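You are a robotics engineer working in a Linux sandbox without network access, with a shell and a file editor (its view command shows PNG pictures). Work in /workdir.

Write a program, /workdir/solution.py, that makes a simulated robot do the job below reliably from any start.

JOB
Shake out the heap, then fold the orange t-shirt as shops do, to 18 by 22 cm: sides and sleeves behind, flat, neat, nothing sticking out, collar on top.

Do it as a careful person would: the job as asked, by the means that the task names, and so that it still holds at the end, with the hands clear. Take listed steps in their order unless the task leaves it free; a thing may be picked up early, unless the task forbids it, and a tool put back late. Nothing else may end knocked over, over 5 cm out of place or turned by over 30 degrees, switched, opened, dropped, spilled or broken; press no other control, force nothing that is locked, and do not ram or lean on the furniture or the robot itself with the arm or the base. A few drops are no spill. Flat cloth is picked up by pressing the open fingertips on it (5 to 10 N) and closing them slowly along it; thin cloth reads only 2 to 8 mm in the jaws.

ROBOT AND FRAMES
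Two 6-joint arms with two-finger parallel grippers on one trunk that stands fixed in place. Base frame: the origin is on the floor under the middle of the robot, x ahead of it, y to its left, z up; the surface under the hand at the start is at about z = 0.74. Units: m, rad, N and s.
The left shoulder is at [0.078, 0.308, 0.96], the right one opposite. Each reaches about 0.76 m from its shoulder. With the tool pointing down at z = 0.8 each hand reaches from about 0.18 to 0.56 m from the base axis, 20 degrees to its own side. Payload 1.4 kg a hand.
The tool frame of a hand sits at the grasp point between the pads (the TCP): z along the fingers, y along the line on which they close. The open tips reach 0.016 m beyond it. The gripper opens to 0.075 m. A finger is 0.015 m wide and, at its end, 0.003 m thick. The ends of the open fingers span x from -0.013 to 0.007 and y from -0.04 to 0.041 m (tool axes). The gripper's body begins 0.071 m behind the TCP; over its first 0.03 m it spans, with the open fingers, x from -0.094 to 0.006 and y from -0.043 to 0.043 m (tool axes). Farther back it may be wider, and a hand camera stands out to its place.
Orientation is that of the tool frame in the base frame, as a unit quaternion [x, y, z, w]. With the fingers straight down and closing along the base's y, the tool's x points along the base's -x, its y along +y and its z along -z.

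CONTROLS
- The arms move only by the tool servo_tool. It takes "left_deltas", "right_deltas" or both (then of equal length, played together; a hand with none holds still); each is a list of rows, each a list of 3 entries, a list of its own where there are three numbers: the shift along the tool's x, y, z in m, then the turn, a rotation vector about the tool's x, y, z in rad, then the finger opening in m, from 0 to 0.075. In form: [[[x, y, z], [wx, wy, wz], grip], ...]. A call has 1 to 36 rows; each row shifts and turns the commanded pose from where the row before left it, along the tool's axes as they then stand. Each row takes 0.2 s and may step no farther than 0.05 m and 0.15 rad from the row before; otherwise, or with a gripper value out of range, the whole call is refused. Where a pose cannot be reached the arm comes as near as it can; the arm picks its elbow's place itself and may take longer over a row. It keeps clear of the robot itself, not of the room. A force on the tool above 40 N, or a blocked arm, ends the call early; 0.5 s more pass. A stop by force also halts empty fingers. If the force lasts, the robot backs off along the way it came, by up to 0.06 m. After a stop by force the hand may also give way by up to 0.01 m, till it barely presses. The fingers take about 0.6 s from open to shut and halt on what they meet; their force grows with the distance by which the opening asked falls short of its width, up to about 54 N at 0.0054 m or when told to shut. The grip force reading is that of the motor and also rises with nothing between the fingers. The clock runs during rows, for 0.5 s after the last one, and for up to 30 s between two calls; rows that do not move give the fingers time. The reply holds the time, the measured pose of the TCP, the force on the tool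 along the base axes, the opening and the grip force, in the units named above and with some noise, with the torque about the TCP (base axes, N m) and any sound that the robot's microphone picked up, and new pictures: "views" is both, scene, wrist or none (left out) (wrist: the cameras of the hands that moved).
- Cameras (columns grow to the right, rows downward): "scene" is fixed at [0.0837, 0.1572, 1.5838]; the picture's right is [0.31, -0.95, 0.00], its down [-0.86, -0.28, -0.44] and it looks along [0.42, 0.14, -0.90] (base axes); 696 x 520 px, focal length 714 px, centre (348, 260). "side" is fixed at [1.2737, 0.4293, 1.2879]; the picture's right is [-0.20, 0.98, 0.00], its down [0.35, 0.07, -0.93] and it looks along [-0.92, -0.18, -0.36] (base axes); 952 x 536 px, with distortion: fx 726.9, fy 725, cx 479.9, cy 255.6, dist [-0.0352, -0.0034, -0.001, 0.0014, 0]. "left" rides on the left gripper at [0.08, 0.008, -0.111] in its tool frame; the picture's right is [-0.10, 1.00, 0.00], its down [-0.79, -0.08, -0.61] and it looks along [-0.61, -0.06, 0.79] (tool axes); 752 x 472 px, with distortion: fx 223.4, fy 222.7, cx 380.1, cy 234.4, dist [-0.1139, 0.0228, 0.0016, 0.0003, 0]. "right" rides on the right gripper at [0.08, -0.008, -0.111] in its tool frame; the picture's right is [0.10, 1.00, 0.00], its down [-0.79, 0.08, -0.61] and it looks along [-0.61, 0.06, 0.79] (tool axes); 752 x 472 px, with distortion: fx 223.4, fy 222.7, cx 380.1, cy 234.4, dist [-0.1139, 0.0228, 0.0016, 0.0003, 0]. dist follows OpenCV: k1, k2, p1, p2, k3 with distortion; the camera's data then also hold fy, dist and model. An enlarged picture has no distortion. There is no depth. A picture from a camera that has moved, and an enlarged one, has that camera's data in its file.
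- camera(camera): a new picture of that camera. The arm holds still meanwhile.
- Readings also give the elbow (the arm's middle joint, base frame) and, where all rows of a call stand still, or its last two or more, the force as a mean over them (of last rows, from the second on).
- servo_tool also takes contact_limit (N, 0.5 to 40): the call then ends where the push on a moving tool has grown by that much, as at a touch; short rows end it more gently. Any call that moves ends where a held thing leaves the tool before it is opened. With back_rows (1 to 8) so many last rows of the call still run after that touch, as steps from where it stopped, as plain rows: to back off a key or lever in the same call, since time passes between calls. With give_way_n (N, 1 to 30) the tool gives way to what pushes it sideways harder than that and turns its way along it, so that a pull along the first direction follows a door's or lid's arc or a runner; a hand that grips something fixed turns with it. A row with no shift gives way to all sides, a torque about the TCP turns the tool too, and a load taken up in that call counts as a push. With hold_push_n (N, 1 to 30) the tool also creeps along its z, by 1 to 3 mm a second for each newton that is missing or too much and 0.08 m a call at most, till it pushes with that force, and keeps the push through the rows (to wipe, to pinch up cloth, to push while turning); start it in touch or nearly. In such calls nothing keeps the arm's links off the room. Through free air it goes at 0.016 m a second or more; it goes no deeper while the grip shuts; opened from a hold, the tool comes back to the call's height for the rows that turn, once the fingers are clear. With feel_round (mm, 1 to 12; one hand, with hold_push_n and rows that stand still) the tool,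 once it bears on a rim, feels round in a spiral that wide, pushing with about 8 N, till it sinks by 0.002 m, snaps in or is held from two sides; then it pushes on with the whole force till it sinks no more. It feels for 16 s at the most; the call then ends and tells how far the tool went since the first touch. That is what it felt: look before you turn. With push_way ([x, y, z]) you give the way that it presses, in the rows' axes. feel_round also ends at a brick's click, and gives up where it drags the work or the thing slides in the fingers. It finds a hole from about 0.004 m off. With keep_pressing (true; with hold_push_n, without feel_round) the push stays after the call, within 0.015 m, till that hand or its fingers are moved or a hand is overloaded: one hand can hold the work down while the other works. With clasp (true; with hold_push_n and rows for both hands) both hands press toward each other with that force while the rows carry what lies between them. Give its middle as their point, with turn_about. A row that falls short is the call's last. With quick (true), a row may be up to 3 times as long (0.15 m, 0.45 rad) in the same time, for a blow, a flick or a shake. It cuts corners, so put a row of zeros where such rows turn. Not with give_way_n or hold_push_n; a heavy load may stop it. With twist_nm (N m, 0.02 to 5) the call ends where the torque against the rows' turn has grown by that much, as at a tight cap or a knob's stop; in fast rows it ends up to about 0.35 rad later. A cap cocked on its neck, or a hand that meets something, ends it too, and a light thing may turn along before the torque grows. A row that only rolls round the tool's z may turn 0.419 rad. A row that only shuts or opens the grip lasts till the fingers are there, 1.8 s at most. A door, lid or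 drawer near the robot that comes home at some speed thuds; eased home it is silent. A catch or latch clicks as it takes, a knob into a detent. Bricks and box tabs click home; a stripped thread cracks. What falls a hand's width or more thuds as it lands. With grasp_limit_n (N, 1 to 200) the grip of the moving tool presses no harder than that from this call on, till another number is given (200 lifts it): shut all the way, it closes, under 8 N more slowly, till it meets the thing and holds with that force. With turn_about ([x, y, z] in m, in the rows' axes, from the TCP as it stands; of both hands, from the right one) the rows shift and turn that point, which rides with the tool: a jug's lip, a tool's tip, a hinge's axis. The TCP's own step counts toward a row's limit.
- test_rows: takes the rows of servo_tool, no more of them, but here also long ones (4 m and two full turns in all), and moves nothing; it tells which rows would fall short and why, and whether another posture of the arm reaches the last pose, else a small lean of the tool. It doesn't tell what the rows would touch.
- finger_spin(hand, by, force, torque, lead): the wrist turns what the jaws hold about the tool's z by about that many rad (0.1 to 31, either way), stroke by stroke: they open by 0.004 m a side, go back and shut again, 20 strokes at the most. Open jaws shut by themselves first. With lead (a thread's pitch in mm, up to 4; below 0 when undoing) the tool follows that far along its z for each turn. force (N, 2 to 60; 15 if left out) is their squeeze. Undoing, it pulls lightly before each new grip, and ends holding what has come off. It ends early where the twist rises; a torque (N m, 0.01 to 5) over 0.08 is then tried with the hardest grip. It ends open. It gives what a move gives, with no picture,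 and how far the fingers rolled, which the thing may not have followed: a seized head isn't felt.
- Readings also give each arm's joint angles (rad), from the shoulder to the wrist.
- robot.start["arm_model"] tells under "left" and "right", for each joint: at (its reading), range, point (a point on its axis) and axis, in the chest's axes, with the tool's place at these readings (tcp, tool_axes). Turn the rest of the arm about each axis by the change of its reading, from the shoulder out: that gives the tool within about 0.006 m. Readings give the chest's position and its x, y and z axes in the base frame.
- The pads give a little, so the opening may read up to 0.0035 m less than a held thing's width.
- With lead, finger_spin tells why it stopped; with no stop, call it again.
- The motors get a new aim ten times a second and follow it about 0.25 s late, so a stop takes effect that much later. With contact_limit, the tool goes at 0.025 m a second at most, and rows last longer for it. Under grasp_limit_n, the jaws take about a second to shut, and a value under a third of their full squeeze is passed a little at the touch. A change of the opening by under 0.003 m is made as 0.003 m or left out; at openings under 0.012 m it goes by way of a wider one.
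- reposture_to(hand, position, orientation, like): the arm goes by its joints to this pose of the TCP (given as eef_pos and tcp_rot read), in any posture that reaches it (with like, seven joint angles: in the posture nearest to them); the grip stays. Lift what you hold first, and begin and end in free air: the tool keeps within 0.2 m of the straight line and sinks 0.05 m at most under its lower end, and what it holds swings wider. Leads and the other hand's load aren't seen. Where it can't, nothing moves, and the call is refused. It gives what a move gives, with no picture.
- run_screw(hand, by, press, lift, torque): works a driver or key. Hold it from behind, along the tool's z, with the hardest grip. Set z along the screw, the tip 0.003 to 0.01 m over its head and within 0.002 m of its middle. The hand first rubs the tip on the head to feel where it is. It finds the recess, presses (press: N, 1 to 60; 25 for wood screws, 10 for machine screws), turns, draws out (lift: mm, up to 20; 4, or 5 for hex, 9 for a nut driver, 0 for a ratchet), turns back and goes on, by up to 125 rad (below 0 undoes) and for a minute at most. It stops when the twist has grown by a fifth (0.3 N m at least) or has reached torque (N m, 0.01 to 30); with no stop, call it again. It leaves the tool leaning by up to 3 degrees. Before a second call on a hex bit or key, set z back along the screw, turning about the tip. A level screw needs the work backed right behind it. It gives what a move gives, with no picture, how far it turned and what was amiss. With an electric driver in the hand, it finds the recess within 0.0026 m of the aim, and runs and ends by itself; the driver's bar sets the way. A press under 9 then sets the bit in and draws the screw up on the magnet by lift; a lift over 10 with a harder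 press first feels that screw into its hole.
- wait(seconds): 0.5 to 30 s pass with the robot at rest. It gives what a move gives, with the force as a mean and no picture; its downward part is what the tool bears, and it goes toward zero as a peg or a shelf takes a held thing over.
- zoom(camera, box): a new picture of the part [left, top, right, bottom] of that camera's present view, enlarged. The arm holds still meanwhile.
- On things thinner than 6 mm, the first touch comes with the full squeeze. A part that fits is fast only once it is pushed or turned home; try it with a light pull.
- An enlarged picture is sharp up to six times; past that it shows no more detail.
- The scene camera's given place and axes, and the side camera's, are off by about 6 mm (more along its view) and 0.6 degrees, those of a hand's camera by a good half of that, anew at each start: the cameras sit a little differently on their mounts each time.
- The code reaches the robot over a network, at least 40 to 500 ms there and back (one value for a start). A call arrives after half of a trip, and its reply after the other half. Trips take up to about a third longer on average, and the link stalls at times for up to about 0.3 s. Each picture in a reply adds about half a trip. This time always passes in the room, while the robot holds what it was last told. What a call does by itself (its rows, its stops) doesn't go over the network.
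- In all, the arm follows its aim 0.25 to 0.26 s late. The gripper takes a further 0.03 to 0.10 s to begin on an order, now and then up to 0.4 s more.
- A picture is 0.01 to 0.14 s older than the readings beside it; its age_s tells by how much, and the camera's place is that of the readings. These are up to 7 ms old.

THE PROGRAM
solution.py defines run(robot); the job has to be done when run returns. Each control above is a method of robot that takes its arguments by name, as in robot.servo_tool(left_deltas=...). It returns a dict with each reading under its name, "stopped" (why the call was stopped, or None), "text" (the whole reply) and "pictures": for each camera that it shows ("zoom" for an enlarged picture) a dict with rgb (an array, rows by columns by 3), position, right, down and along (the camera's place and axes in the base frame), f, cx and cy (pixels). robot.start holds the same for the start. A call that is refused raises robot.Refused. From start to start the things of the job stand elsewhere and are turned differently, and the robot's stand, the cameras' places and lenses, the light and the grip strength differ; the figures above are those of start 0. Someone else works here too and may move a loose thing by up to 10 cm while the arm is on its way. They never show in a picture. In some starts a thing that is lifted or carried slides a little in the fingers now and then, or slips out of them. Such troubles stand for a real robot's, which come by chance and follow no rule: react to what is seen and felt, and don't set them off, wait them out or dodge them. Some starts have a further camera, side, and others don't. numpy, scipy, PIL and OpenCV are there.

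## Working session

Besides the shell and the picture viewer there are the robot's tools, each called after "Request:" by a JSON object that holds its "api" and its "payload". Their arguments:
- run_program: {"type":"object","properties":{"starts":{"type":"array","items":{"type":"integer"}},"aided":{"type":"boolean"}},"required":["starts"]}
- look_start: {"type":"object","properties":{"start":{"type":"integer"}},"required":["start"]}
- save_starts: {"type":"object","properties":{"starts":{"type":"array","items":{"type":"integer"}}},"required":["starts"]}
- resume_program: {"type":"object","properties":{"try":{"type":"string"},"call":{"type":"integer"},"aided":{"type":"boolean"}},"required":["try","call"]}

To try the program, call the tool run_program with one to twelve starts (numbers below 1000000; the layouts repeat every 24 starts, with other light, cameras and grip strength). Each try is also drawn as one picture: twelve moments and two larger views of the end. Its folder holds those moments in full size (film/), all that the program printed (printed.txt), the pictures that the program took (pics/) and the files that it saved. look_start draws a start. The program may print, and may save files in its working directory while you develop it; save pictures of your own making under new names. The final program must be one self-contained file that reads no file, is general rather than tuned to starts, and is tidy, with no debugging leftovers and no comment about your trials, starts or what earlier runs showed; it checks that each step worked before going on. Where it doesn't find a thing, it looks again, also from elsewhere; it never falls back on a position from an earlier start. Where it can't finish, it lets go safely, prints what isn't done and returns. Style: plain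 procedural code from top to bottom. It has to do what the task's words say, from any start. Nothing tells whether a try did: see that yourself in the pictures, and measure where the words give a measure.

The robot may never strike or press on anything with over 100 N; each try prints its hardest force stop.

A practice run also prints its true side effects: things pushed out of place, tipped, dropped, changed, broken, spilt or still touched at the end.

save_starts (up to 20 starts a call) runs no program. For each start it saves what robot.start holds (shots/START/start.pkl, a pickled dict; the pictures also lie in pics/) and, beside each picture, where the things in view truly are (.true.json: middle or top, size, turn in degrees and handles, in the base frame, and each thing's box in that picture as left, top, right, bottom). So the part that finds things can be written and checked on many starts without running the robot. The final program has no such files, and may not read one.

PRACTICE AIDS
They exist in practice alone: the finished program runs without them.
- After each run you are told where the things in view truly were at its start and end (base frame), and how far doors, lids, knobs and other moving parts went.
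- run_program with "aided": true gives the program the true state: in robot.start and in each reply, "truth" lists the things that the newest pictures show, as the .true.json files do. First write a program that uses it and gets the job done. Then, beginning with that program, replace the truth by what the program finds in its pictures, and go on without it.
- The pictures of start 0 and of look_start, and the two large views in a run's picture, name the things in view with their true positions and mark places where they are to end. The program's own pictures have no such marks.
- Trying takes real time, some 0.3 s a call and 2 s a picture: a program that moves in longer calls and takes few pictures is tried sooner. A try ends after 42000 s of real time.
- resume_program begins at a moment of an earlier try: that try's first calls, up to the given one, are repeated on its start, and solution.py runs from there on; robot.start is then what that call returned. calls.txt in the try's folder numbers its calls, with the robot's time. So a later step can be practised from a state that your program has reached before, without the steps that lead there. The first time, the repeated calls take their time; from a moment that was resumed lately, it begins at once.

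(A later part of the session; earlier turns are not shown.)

View /workdir/runs/016_start84/film.png

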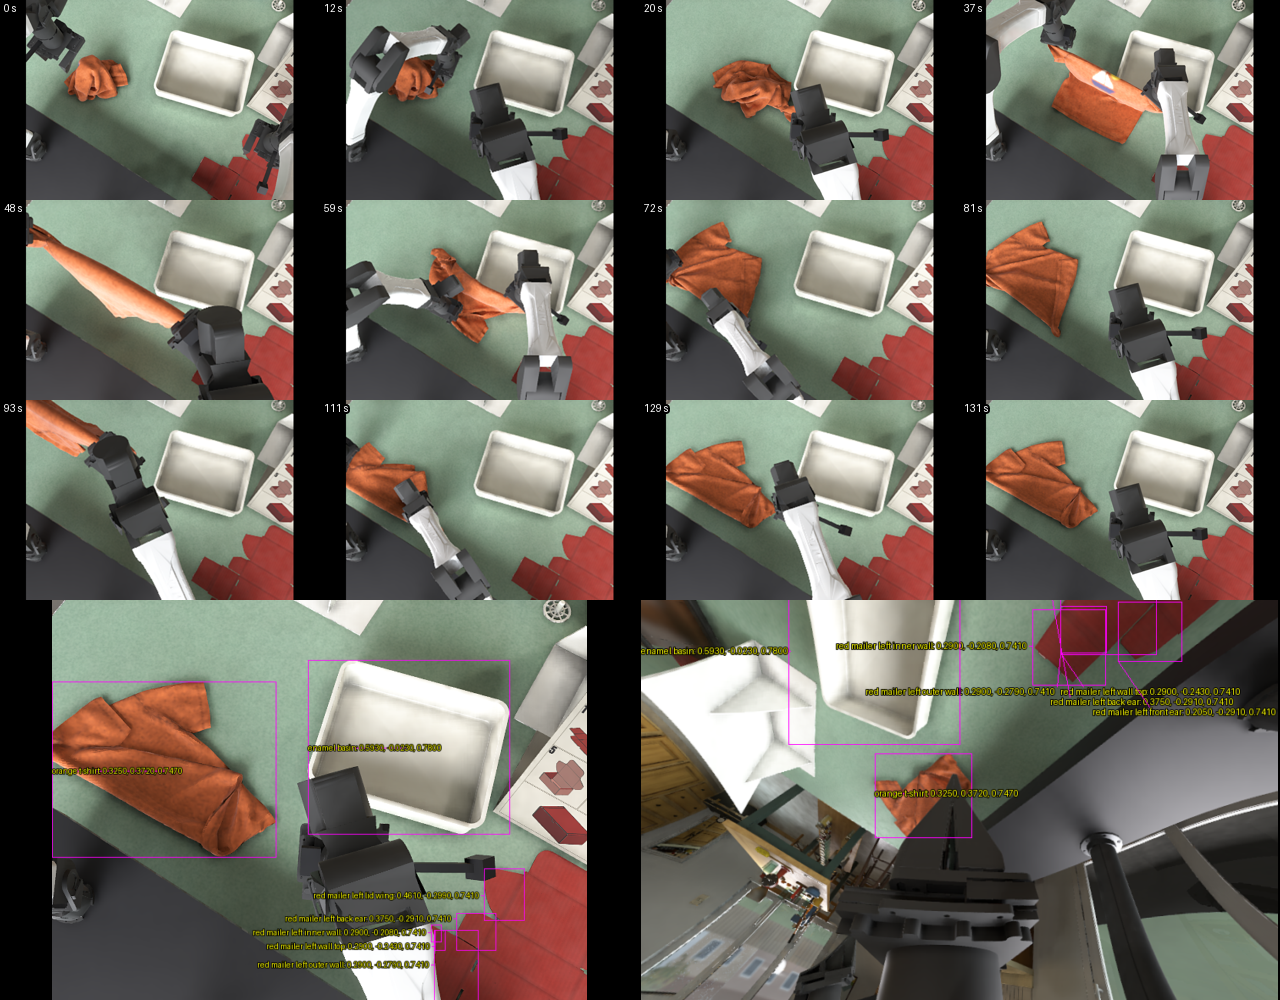

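```bash
cd /workdir/dev; wc -l core.py hands.py job.py devlog.py; cat core.py
```

```text
  381 core.py
  239 hands.py
  466 job.py
   52 devlog.py
 1138 total
"""Shakes out a heaped t-shirt and folds it as shops do. Lengths are in m, in the base frame."""
from itertools import product

import cv2
import numpy as np
from scipy.ndimage import distance_transform_edt
from scipy.spatial.distance import cdist
from scipy.spatial.transform import Rotation

HANDS = ("left", "right")
ARM_BASE = {"left": np.array([0.06, 0.3]), "right": np.array([0.06, -0.3])}
TABLE = 0.74
FINGERTIP = 0.016
UP = np.array([0.0, 0.0, 1.0])

CELL = 0.002
GRID_ORIGIN = np.array([0.04, -0.40])
GRID_SHAPE = (400, 660)
GRID = GRID_ORIGIN + CELL * np.stack(np.indices(GRID_SHAPE), -1)

aim = {}      # hand -> the commanded position, orientation and opening
reading = {}  # the newest readings
droop = {}    # hand -> how far it truly is turned from its reading, in the wrist's axes
shift = {}    # hand -> how far it truly is from its reading, near the table
cast = {}     # camera -> the table's tint in its pictures
table = {}    # the map of the table's speckle, and where the table is free


class Setback(Exception):
    """A step did not work; the shirt has to be looked at and taken up anew."""


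def unit(vector):
    return vector / np.linalg.norm(vector)


def direction(angle):
    return np.array([np.cos(angle), np.sin(angle)])


def angle_of(vector):
    return np.arctan2(vector[1], vector[0])


def turn(vector):
    return Rotation.from_rotvec(vector).as_matrix()


def at(xy, z):
    return np.array([xy[0], xy[1], z])


# ---------------------------------------------------------------- arms

def facing(heading, tilt=0.0):
    """Fingers down, closing across the heading, their tips tilted toward it."""
    return Rotation.from_euler("ZY", [heading, np.pi - tilt]).as_matrix()


def wrist_angles(hand, position, orientation):
    """The tool's pitch in the arm's plane, its lean out of that plane, and its roll."""
    x, y, z = orientation.T
    out = at(unit((position - 0.166 * z - 0.044 * x)[:2] - ARM_BASE[hand]), 0)
    pitch = np.arctan2(z @ out, -z[2])
    back = -out * np.cos(pitch) - UP * np.sin(pitch)
    return np.array([pitch, np.arcsin(z @ np.cross(UP, out)), np.arctan2(-back @ y, back @ x)])


def tool_axes(hand, position, pitch, lean, roll):
    """The orientation that these wrist angles give at this position."""
    span = position[:2] - ARM_BASE[hand]
    aside = 0.166 * np.sin(lean) + 0.044 * np.sin(roll) * np.cos(lean)
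    azimuth = angle_of(span) - np.arcsin(np.clip(aside / np.linalg.norm(span), -1, 1))
    return Rotation.from_euler("ZY", [azimuth, np.pi - pitch]).as_matrix() @ \
        Rotation.from_euler("XZ", [-lean, roll]).as_matrix()


def reach_margin(hand, position, pitch, lean, roll):
    """Above zero where the arm reaches the pose; the pitch may be an array."""
    aside = 0.166 * np.sin(lean) + 0.044 * np.sin(roll) * np.cos(lean)
    along = 0.074 + 0.166 * np.cos(lean) - 0.044 * np.sin(roll) * np.sin(lean)
    back = 0.044 * np.cos(roll)
    radius = np.sqrt(max(np.sum((position[:2] - ARM_BASE[hand]) ** 2) - aside ** 2, 0))
    out = radius - along * np.sin(pitch) + back * np.cos(pitch) - 0.02
    up = position[2] + along * np.cos(pitch) + back * np.sin(pitch) - 0.96
    stretch = np.hypot(out, up)
    upper, fore, d = 0.264, 0.2522, np.clip(stretch, 0.02, 0.516)
    shoulder = np.arctan2(out, up) - np.arccos((upper ** 2 + d ** 2 - fore ** 2) / (2 * upper * d))
    elbow = np.pi + 0.24 - np.arccos((upper ** 2 + fore ** 2 - d ** 2) / (2 * upper * fore))
    wrist = np.pi - pitch - shoulder - elbow
    return np.min([(0.504 - stretch) * 10, 1.49 - abs(wrist), 3.0 - elbow, 2.0 - shoulder, shoulder + 1.45], 0)


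def reachable(hand, position, angles):
    """These wrist angles, with the pitch changed as little as the arm needs to get there."""
    pitches = angles[0] + np.array(sorted(np.arange(-95, 96) * 0.02, key=abs))
    margins = reach_margin(hand, position, pitches, *angles[1:])
    return np.array([pitches[np.argmax(np.minimum(margins, 0))], angles[1], np.clip(angles[2], -2.0, 2.0)])


def path_to(hand, start, goal, fractions):
    """Reachable poses along the straight line from one aim to the next."""
    first = wrist_angles(hand, *start[:2])
    last = reachable(hand, goal[0], wrist_angles(hand, *goal[:2]))
    poses = []
    for f in fractions:
        position = start[0] + f * (goal[0] - start[0])
        angles = reachable(hand, position, first + f * (last - first))
        poses.append((position, tool_axes(hand, position, *angles), start[2] + f * (goal[2] - start[2])))
    return poses


def rows_through(poses):
    """The rows of servo_tool that lead through these poses."""
    return [[(a[1].T @ (b[0] - a[0])).tolist(), Rotation.from_matrix(a[1].T @ b[1]).as_rotvec().tolist(),
             float(np.clip(b[2], 0, 0.075))] for a, b in zip(poses, poses[1:])]


def to(position=None, orientation=None, opening=None):
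    """A hand's next aim; what is left out stays."""
    return None if position is None else np.array(position, float), orientation, opening


def take_readings(reply):
    reading.update({key: value for key, value in reply.items() if key != "pictures"})


def measured(hand):
    return np.array(reading[hand + "_eef_pos"]), Rotation.from_quat(reading[hand + "_tcp_rot"]).as_matrix()


def move(robot, *waypoints, step=0.048, views="none", lag=0.04, **options):
    """Moves through waypoints, each {hand: to(...)}, and gives the last reply's pictures."""
    hands = [hand for hand in HANDS if any(hand in waypoint for waypoint in waypoints)]
    poses = {hand: [aim[hand]] for hand in hands}
    widest_turn = 0.44 if options.get("quick") else 0.147
    for waypoint in waypoints:
        starts = {hand: poses[hand][-1] for hand in hands}
        goals = {hand: [old if new is None else new for old, new in zip(starts[hand], waypoint.get(hand, to()))]
                 for hand in hands}
        count = max(1, *(int(np.linalg.norm(goals[h][0] - starts[h][0]) / step + 0.99) for h in hands))
        for _ in range(8):
            legs = {h: path_to(h, starts[h], goals[h], np.arange(1, count + 1) / count) for h in hands}
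            widest = max(np.linalg.norm(row[1]) for h in hands for row in rows_through([starts[h]] + legs[h]))
            if widest < widest_turn:
                break
            count = int(count * min(widest / widest_turn, 4) + 1)
        for hand in hands:
            poses[hand] += legs[hand]
    rows = {hand: rows_through(poses[hand]) for hand in hands}
    total = len(rows[hands[0]])
    for first in range(0, total, 36):
        last = min(first + 36, total)
        reply = robot.servo_tool(views=views if last == total else "none", **options,
                                 **{hand + "_deltas": rows[hand][first:last] for hand in hands})
        take_readings(reply)
        aim.update({hand: poses[hand][last] for hand in hands})
        astray = max(np.linalg.norm(measured(hand)[0] - aim[hand][0]) for hand in hands)
        if reply["stopped"] or astray > lag:
            aim.update({hand: measured(hand) + aim[hand][2:] for hand in hands})
            raise Setback(reply["stopped"] or "a hand fell short of its aim")
    return reply["pictures"]


# ---------------------------------------------------------------- pictures

def project(view, points):
    """The pixels at which a view shows these points; far outside it for points that it can't show."""
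    local = (points - view["position"]).astype(np.float32) @ view["axes"].astype(np.float32)
    depth = np.maximum(local[..., 2], 1e-3)
    x, y = local[..., 0] / depth, local[..., 1] / depth
    r2 = np.minimum(x * x + y * y, 6)
    k1, k2, p1, p2, k3 = map(float, view.get("dist", np.zeros(5)))
    radial = 1 + r2 * (k1 + r2 * (k2 + r2 * k3))
    u = view["cx"] + view["f"] * (x * radial + 2 * p1 * x * y + p2 * (r2 + 2 * x * x))
    v = view["cy"] + view.get("fy", view["f"]) * (y * radial + p1 * (r2 + 2 * y * y) + 2 * p2 * x * y)
    return np.stack([np.where(r2 < 6, u, -1e3), v], -1) - 0.5


def place_view(view, error):
    """Puts a view's camera where it truly is: turned about its pivot and shifted by the six errors."""
    rotation = turn(error[:3])
    view["error"] = error
    view["axes"] = rotation @ view["read_axes"]
    view["position"] = view["pivot"] + rotation @ (view["read_position"] - view["pivot"]) + error[3:]


def tints_of(image):
    """How magenta and how warm each pixel is, and the logarithm of its brightness."""
    red, green, blue = cv2.split(np.log(image.astype(np.float32) + 3))
    return cv2.merge([red + blue - 2 * green, red - blue]), np.maximum(red, green)


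def table_tint(camera, image):
    """The tint that the green table has in this camera."""
    tints, light = tints_of(cv2.blur(image, (4, 4))[::6, ::6])
    tints = tints[light > 3.8]
    if camera not in cast:
        cast[camera] = np.median(tints[tints[:, 0] < np.percentile(tints[:, 0], 25)], 0)
    for _ in range(3):
        alike = tints[np.linalg.norm(tints - cast[camera], axis=1) < 0.12]
        if len(alike) > 800:
            cast[camera] = np.median(alike, 0)
    return cast[camera]


def new_view(camera, picture):
    """A picture with its camera's place as far as it is known so far."""
    view = dict(picture, camera=camera, table_tint=table_tint(camera, picture["rgb"]),
                read_position=np.array(picture["position"]),
                read_axes=np.array([picture[key] for key in ("right", "down", "along")]).T)
    if camera in HANDS:
        view["pivot"], orientation = measured(camera)
        view["wrist"] = wrist_axes(camera, view["pivot"], orientation)
        view["doubt"] = np.array([0.06] * 3 + [0.005] * 3)
        place_view(view, np.r_[view["wrist"] @ droop[camera], 0, 0, 0])
    else:
        view["pivot"] = view["read_position"]
        view["doubt"] = np.array([0.01] * 3 + [0.007] * 3)
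        place_view(view, table.get("scene_error", np.zeros(6)))
    return view


def wrist_axes(hand, position, orientation):
    """The tool's axes without its roll."""
    return orientation @ turn([0, 0, -wrist_angles(hand, position, orientation)[2]])


def from_above(view, height=0.0):
    """The view's picture laid on the grid, for things of this height."""
    coarse = GRID[1::4, 1::4] + CELL / 2
    pixels = project(view, np.dstack([coarse, np.full(coarse.shape[:2], TABLE + height)]))
    pixels = cv2.resize(pixels.astype(np.float32), GRID_SHAPE[::-1])
    return cv2.remap(view["rgb"], pixels, None, cv2.INTER_LINEAR)


def disc(radius):
    return cv2.getStructuringElement(cv2.MORPH_ELLIPSE, (2 * round(radius / CELL) + 1,) * 2)


def shaped(mask, operation, radius):
    return cv2.morphologyEx(mask.astype(np.uint8), operation, disc(radius)) > 0


def colours(view, height=0.0):
    """Masks, on the grid, of the bare table and of the orange cloth."""
    tints, light = tints_of(cv2.GaussianBlur(from_above(view, height), (0, 0), 0.7))
    magenta, warmth = cv2.split(tints - view["table_tint"])
    bare = (abs(magenta) < 0.15) & (abs(warmth) < 0.3) & (light > 3.3)
    return bare, (warmth > 0.55) & (magenta > 0.05) & (magenta < np.minimum(0.82 * warmth, 0.85)) & (light > 3.3)


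def speckle(view):
    """The table's fine texture in this view, and how much each cell of it is worth."""
    image = from_above(view)
    bare = shaped(shaped(colours(view)[0], cv2.MORPH_CLOSE, 0.002), cv2.MORPH_ERODE, 0.006).astype(np.float32)
    light = np.log(image.sum(2, dtype=np.float32) + 10)
    ground = cv2.GaussianBlur(light * bare, (0, 0), 3) / (cv2.GaussianBlur(bare, (0, 0), 3) + 1e-6)
    texture = np.clip(cv2.GaussianBlur(light, (0, 0), 0.8) - ground, -0.03, 0.03) * bare
    height = view["position"][2] - TABLE
    pixel = (np.sum((GRID - view["position"][:2]) ** 2, -1) + height ** 2) / height / view["f"]
    return texture, (bare * (pixel < 0.006) / (1 + (pixel / CELL) ** 4)).astype(np.float32)


def matches(first, second, search):
    """Pairs of points at which two speckle maps show the same spot of the table."""
    half, reach = 14, round(search / CELL)
    cover = [cv2.blur((worth > 0).astype(np.float32), (2 * half + 1,) * 2) for _, worth in (first, second)]
    edge, pairs = half + reach, []
    spots = np.argwhere(((cover[0] > 0.9) & (cover[1] > 0.7))[edge:-edge:14, edge:-edge:14]) * 14 + edge
    for i, j in spots[::len(spots) // 120 + 1]:
        score = cv2.matchTemplate(second[0][i - edge:i + edge + 1, j - edge:j + edge + 1],
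                                  first[0][i - half:i + half + 1, j - half:j + half + 1], cv2.TM_CCOEFF_NORMED)
        _, best, _, (b, a) = cv2.minMaxLoc(score)
        if best > 0.28 + 3 * search and 0 < a < 2 * reach and 0 < b < 2 * reach:
            before, after = score[[a - 1, a], [b, b - 1]], score[[a + 1, a], [b, b + 1]]
            peak = (after - before) / (2 * (2 * best - before - after) + 1e-9)
            pairs.append([GRID[i, j], GRID[i, j] + CELL * (peak + (a - reach, b - reach))])
    return np.array(pairs).reshape(-1, 2, 2)


def on_table(view, rays):
    """Where rays of a view meet the table, and how these points move with its six errors."""
    rays = rays @ view["axes"].T
    points = view["position"] + rays * (TABLE - view["position"][2]) / rays[:, 2:]
    arms = points - view["pivot"] - view["error"][3:]
    motion = np.stack([np.cross(axis, arms) for axis in np.eye(3)] + [arms * 0 + axis for axis in np.eye(3)], -1)
    return points[:, :2], motion[:, :2] - (rays[:, :2] / rays[:, 2:])[..., None] * motion[:, 2:]


def rays_to(view, points):
    return (np.c_[points, np.full(len(points), TABLE)] - view["position"]) @ view["axes"]


def align(views, search):
    """Corrects the cameras' places so that the table's speckle agrees with the map, or else among the views."""
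    maps = [speckle(view) for view in views]
    if "texture" in table:
        known = (table["texture"] / (table["worth"] + 1e-6), table["worth"])
        links = [(a, None, matches(maps[a], known, search)) for a in range(len(views))]
    else:
        links = [(a, b, matches(maps[a], maps[b], search)) for a in range(len(views)) for b in range(a)]
    links = [(a, b, rays_to(views[a], pairs[:, 0]), pairs[:, 1] if b is None else rays_to(views[b], pairs[:, 1]))
             for a, b, pairs in links if len(pairs) > 4]
    prior = np.concatenate([view["doubt"] for view in views]) ** -2.0
    for tolerance in np.geomspace(search / 2, 0.001, 8):
        normal, gradient = np.diag(prior), prior * np.concatenate([view["error"] for view in views])
        agreed = np.zeros(len(views))
        for a, b, rays, other in links:
            slope = np.zeros((len(rays), 2, len(views), 6))
            points, slope[:, :, a] = on_table(views[a], rays)
            if b is not None:
                other, motion = on_table(views[b], other)
                slope[:, :, b] = -motion
            gaps = points - other
            trust = 1 / (1 + np.sum(gaps ** 2, 1) / tolerance ** 2)
            agreed[[a, a if b is None else b]] += np.sum(trust > 0.3)
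            slope = slope.reshape(gaps.size, -1)
            weighted = slope.T * np.repeat(trust, 2) / 0.002 ** 2
            normal, gradient = normal + weighted @ slope, gradient + weighted @ gaps.ravel()
        for view, change in zip(views, np.linalg.solve(normal, gradient).reshape(-1, 6)):
            place_view(view, view["error"] - change)
    for view, count in zip(views, agreed):
        view["agreed"] = count


def remember(view):
    """Adds an aligned view to the map of the table and to what is known of its camera."""
    texture, worth = speckle(view)
    table["texture"] = table.get("texture", 0) + texture * worth
    table["worth"] = table.get("worth", 0) + worth
    if view["camera"] in HANDS:
        droop[view["camera"]] = view["wrist"].T @ view["error"][:3]
    else:
        table["scene_error"] = view["error"]


def views_of(pictures):
    """The pictures of a reply, each with its camera's true place."""
    views = []
    for camera, picture in pictures.items():
        view = new_view(camera, picture)
        if camera in HANDS:
            guess = view["error"]
            align([view], 0.02)
            if view["agreed"] >= 8:
                remember(view)
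            else:
                place_view(view, guess)
        views.append(view)
    return views


def shirt_mask(views, height=0.003):
    """The shirt's outline from above: what some view shows orange and none shows bare, its print filled in."""
    seen = [colours(view, height) for view in views]
    bare = np.any([shaped(masks[0], cv2.MORPH_OPEN, 0.002) for masks in seen], 0)
    cloth = np.any([masks[1] for masks in seen], 0) & ~bare & table["top"]
    outlines = cv2.findContours(shaped(cloth, cv2.MORPH_OPEN, 0.002).astype(np.uint8), cv2.RETR_EXTERNAL,
                                cv2.CHAIN_APPROX_SIMPLE)[0]
    mask = np.zeros(GRID_SHAPE, np.uint8)
    if outlines:
        cv2.drawContours(mask, [max(outlines, key=cv2.contourArea)], 0, 1, -1)
    return (mask > 0) & ~bare


def chart_table(views):
    """Aligns the first views with each other and notes where the table is."""
    for search in (0.05, 0.014, 0.008):
        align(views, search)
    for view in views:
        remember(view)
    hull = cv2.convexHull(cv2.findNonZero((table["worth"] > 0.05).astype(np.uint8)))
    table["top"] = shaped(cv2.fillConvexPoly(np.zeros(GRID_SHAPE, np.uint8), hull, 1), cv2.MORPH_DILATE, 0.02)


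def chart_room(views, mask):
    """Notes where no other thing stands; the parts that the arms may hide stay as the first views showed them."""
    bare = shaped(np.any([colours(view)[0] for view in views], 0), cv2.MORPH_OPEN, 0.01)
    free = shaped(bare | shaped(mask, cv2.MORPH_DILATE, 0.02), cv2.MORPH_CLOSE, 0.03)
    table["free"] = np.where((GRID[..., 0] > 0.4) & (GRID[..., 1] > -0.08), free, table.get("free", free))
```

```bash
cd /workdir/dev; cat hands.py
```

```text
# ---------------------------------------------------------------- handling cloth

HULL = np.array([[x, y, z] for x in (-0.094, -0.045, 0.006) for y in (-0.055, 0, 0.055) for z in (-0.075, -0.12)] +
                [[0.1, y, z] for y in (-0.025, 0.025) for z in (-0.1, -0.13)] + [[0, -0.04, -0.2], [0, 0.04, -0.2]])
BEAM = np.array([0.172, 0.47, 0.89])
BRISK = {"quick": True, "step": 0.08}
SQUEEZE = {"grasp_limit_n": 45}


def wrapped(angle):
    return (angle + np.pi) % (2 * np.pi) - np.pi


def cells(points):
    """The grid's indices of these points."""
    indices = np.clip(np.round((points[..., :2] - GRID_ORIGIN) / CELL), 0, np.array(GRID_SHAPE) - 1).astype(int)
    return indices[..., 0], indices[..., 1]


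def headed(hand, position, heading, opening=None):
    """An aim with the fingers down and as near to this heading as the wrist turns."""
    radial = angle_of(np.asarray(position[:2]) - ARM_BASE[hand])
    return to(position, facing(radial + np.clip(wrapped(heading - radial), -1.85, 1.85)), opening)


def tilt_of(orientation):
    return np.arcsin(-orientation[2, 0])


def ways_to_stand(hand, spot, closing, heading, tilt):
    """The best orientations in which the fingertips reach a spot on the table, clear of the robot's beam and of
    other things, closing as nearly as they can along a direction, near to a heading and a tilt; with their costs."""
    changes, sides, tilts = np.meshgrid(np.arange(-1.5, 1.51, 0.125), (-1, 1), np.arange(-0.52, 0.62, 0.08))
    headings = angle_of(closing) + sides * np.pi / 2 + changes
    costs = (3 * abs(changes) + abs(tilts - tilt) + 0.4 * abs(wrapped(headings - heading))).ravel()
    orientations = Rotation.from_euler("ZY", np.c_[headings.ravel(), np.pi - tilts.ravel()]).as_matrix()
    positions = at(spot, TABLE) - FINGERTIP * orientations[:, :, 2]
    hulls = positions[:, None] + HULL @ orientations.transpose(0, 2, 1)
    touching = ~table["free"][cells(hulls)] & (hulls[..., 0] > 0.4) & (hulls[..., 2] < TABLE + 0.1)
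    clear = ~np.any(touching | np.all(hulls < BEAM, 2), 1)
    ways = []
    for k in sorted(np.flatnonzero(clear), key=costs.__getitem__):
        wrist = wrist_angles(hand, positions[k], orientations[k])
        if abs(wrist[2]) < 1.9 and all(reach_margin(hand, positions[k] + UP * dz, *wrist) > 0 for dz in (-0.02, 0.03)):
            ways.append((costs[k], orientations[k], hulls[k]))
            if len(ways) == 60:
                break
    return ways


def stances_for(wishes):
    """An orientation for each hand's wish (spot, closing, heading, tilt), such that the hands keep apart."""
    ways = [ways_to_stand(hand, *wishes[hand]) if hand in wishes else
            [(0, aim[hand][1], aim[hand][0] + HULL @ aim[hand][1].T)] for hand in HANDS]
    for left, right in sorted(product(*ways), key=lambda both: both[0][0] + both[1][0]):
        leaning_apart = min(tilt_of(left[1]), tilt_of(right[1])) > 0.5
        if cdist(left[2], right[2]).min() > (0.015 if leaning_apart else 0.05):
            return {hand: way[1] for hand, way in zip(HANDS, (left, right)) if hand in wishes}
    raise Setback("the hands can't reach the cloth")


def tips_at(hand, spot, height, orientation, opening=None):
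    """The aim that truly brings the fingertips this high over a spot."""
    position = at(spot, TABLE + height) - FINGERTIP * orientation[:, 2] - shift[hand]
    return to(position, turn(-wrist_axes(hand, position, orientation) @ droop[hand]) @ orientation, opening)


def above(hand, height):
    return to(aim[hand][0] + UP * height)


def hover(robot, spots, stances, opening):
    """Brings the hands just over their spots and gives what each one's camera sees from there."""
    shift.update({hand: np.zeros(3) for hand in spots})
    ways = [{hand: tips_at(hand, spots[hand], height, stances[hand], opening) for hand in spots}
            for height in (0.135, 0.085, 0.06, 0.055)]
    views = {view["camera"]: view for view in views_of(move(robot, *ways, views="wrist", **BRISK))}
    for hand in spots:
        shift[hand] = views[hand]["error"][3:] + (measured(hand)[0] - aim[hand][0]) * [0.5, 0.5, 0]
    return views


def press_and_close(robot, spots, stances):
    """Presses the open fingertips on their spots and closes them; an arm is softer the farther it reaches."""
    depths = {hand: 0.007 + 0.045 * np.sum((spots[hand] - ARM_BASE[hand]) ** 2) for hand in spots}
    ways = [{hand: tips_at(hand, spots[hand], height - share * depths[hand], stances[hand]) for hand in spots}
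            for height, share in ((0.033, 0), (0.018, 0), (0.008, 0), (0.005, 0.5), (0.001, 1), (0, 1))]
    shut = {hand: to(opening=0.0) for hand in spots}
    try:
        move(robot, *ways, shut, lag=0.05, **SQUEEZE)
    except Setback:  # stopped by the force of the table: the fingers are down already
        move(robot, shut, **SQUEEZE)


def farthest(mask, way, near=None, within=0.0):
    """The point of a mask that lies farthest in a direction, of those near a point if one is given."""
    points = GRID[mask]
    if near is not None:
        points = points[np.linalg.norm(points - near, axis=1) < within]
    if len(points) < 30:
        raise Setback("no cloth is where it was expected")
    return points[np.argpartition(points @ way, -5)[-5:]].mean(0)


def tip_of(mask, way):
    """The outline's farthest corner in a direction, and the way that it points."""
    points, tip = GRID[mask], None
    for _ in range(2):
        tip = farthest(mask, way, tip, 0.05)
        outward = unit(tip - points[np.linalg.norm(points - tip, axis=1) < 0.045].mean(0))
        way = unit(way + outward)
    return tip, unit(way + outward)


def corner_near(mask, point, outward):
    return farthest(mask, outward, point, 0.045)


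def end_near(mask, point, outward):
    return farthest(mask, outward, point, 0.16)


def edge_near(mask, point, outward):
    """Where the line through a point leaves the outline."""
    ahead, aside = ((GRID[mask] - point) @ np.array([outward, outward[::-1] * (-1, 1)]).T).T
    ahead = ahead[(abs(aside) < 0.005) & (abs(ahead) < 0.045)]
    if len(ahead) < 10:
        raise Setback("no cloth is where it was expected")
    return point + outward * np.sort(ahead)[-3]


def grip(point, outward, heading, find=corner_near, inward=None, aside=0.0, tilt=0.0):
    """Where to pinch: beside a point of the outline that is looked for again from near, closing along inward."""
    return {"point": point, "outward": outward, "heading": heading, "find": find, "aside": aside, "tilt": tilt,
            "inward": -outward if inward is None else inward}


def holds_cloth(hand):
    return reading[hand + "_width"] > 0.0006


def check_hold(hands):
    for hand in hands:
        if not holds_cloth(hand):
            raise Setback("the %s hand holds no cloth" % hand)


def plan_pinch(grips, inset):
    """The spots this far inside the cloth's edge, and the hands' stances over them."""
    spots = {hand: g["point"] + g["aside"] + g["inward"] * inset for hand, g in grips.items()}
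    return spots, stances_for({hand: (spots[hand], g["inward"], g["heading"], g["tilt"]) for hand, g in grips.items()})


def pinch(robot, grips, bite=0.028, overhang=0.009):
    """Pinches up all layers of the cloth's edge, the outer finger overhanging it; gives the points under the inner
    fingers, with the hands' orientations."""
    held = {}
    for _ in range(4):
        gap, moved = bite + overhang, 0
        views = hover(robot, *plan_pinch(grips, bite - gap / 2), gap)
        for hand, g in grips.items():
            found = g["find"](shirt_mask([views[hand]]), g["point"], g["outward"])
            note('  pinch', hand, g['point'], 'moved', (found - g['point']) * 1000, 'agreed', views[hand]['agreed'], 'shift', shift[hand] * 1000)
            g["point"], moved = found, max(moved, np.linalg.norm(found - g["point"]))
        snap(list(views.values()), None, [g['point'] for g in grips.values()], '.pinch')
        if moved > 0.035:
            continue
        spots, stances = plan_pinch(grips, bite - gap / 2)
        for hand, g in grips.items():
            closing = stances[hand][:2, 1]
            held[hand] = spots[hand] + np.sign(closing @ g["inward"]) * closing * gap / 2, stances[hand]
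        press_and_close(robot, spots, stances)
        for h in grips: note('  closed', h, 'bite', bite, overhang, 'head', round(np.degrees(wrapped(angle_of(stances[h][:2, 1]) - np.pi / 2))), 'tilt', round(np.arccos(-stances[h][2, 2]), 2), 'off', round(np.degrees(np.arccos(min(1, abs(stances[h][:2, 1] @ grips[h]['inward']))))), 'lag', (measured(h)[0] - aim[h][0]) * 1000, reading[h + '_ft_force'][2], 'w', reading[h + '_width'], reading[h + '_finger_force'])  #dev
        grips = {hand: g for hand, g in grips.items() if not holds_cloth(hand)}
        if not grips:
            return held
        move(robot, {hand: above(hand, 0.06) for hand in grips})
        bite, overhang = bite + 0.008, overhang - 0.003
    raise Setback("the fingers catch no cloth")


def shake(robot, hands):
    low, high = ({hand: above(hand, height) for hand in hands} for height in (-0.07, 0))
    move(robot, low, high, low, high, step=0.14, quick=True)
    check_hold(hands)


def drawn_back(hand, height):
    """The hand's aim, drawn back along its fingers till it is at least this high."""
    position, orientation, _ = aim[hand]
    return to(position - orientation[:, 2] * max(height - position[2], 0) / max(-orientation[2, 2], 0.7))


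def let_go(robot, hands):
    move(robot, {hand: to(opening=0.04) for hand in hands},
         {hand: drawn_back(hand, aim[hand][0][2] + 0.06) for hand in hands}, lag=0.06)


def brush_off(robot, ways):
    """Lets go close over the table, and strokes the pinched edges flat in these directions."""
    move(robot, {hand: to(opening=0.016) for hand in ways},
         {hand: to(aim[hand][0] + at(0.02 * way, 0.004), None, 0.04) for hand, way in ways.items()},
         {hand: to(aim[hand][0] + at(0.03 * way, 0.05)) for hand, way in ways.items()}, lag=0.06)


def span():
    return np.linalg.norm(measured("left")[0] - measured("right")[0])


def stretch(robot):
    """Draws the hands apart till the cloth between them is just taut, and gives their distance."""
    while True:
        check_hold(HANDS)
        apart = aim["left"][0] - aim["right"][0]
        note('  stretch', np.linalg.norm(apart), span())
        if np.linalg.norm(apart) - span() > 0.0105 or span() > 0.53:
            return span()
        step = 0.016 * unit(apart)
        move(robot, {"left": to(aim["left"][0] + step), "right": to(aim["right"][0] - step)})


def carry_over(robot, held, targets, landing=0.012, arch=0.3):
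    """Carries pinched edges over in an arc, and brushes them flat in letting go."""
    arrivals = stances_for({hand: (targets[hand], axes[:2, 1], angle_of(axes[:2, 1]) - np.pi / 2, tilt_of(axes))
                            for hand, (_, axes) in held.items()})
    ways = []
    for angle in np.linspace(0.7, np.pi, 6):
        ways.append({})
        for hand, (start, orientation) in held.items():
            spot = start + (targets[hand] - start) * (1 - np.cos(angle)) / 2
            rise = (0.012 + arch * np.linalg.norm(targets[hand] - start)) * np.sin(angle)
            ways[-1][hand] = tips_at(hand, spot, landing * (0.5 + angle / 2 / np.pi) + rise,
                                     orientation if angle < 1.5 else arrivals[hand])
    snap(views_of(move(robot, *ways, step=0.035, views="both")), None, list(targets.values()), '.over')  #dev= move(robot, *ways, step=0.035)
    note('  over', [(h, measured(h)[0], (measured(h)[0] - aim[h][0]) * 1000, reading[h + '_width']) for h in held])
    check_hold(held)
    brush_off(robot, {hand: unit(targets[hand] - held[hand][0]) for hand in held})
```

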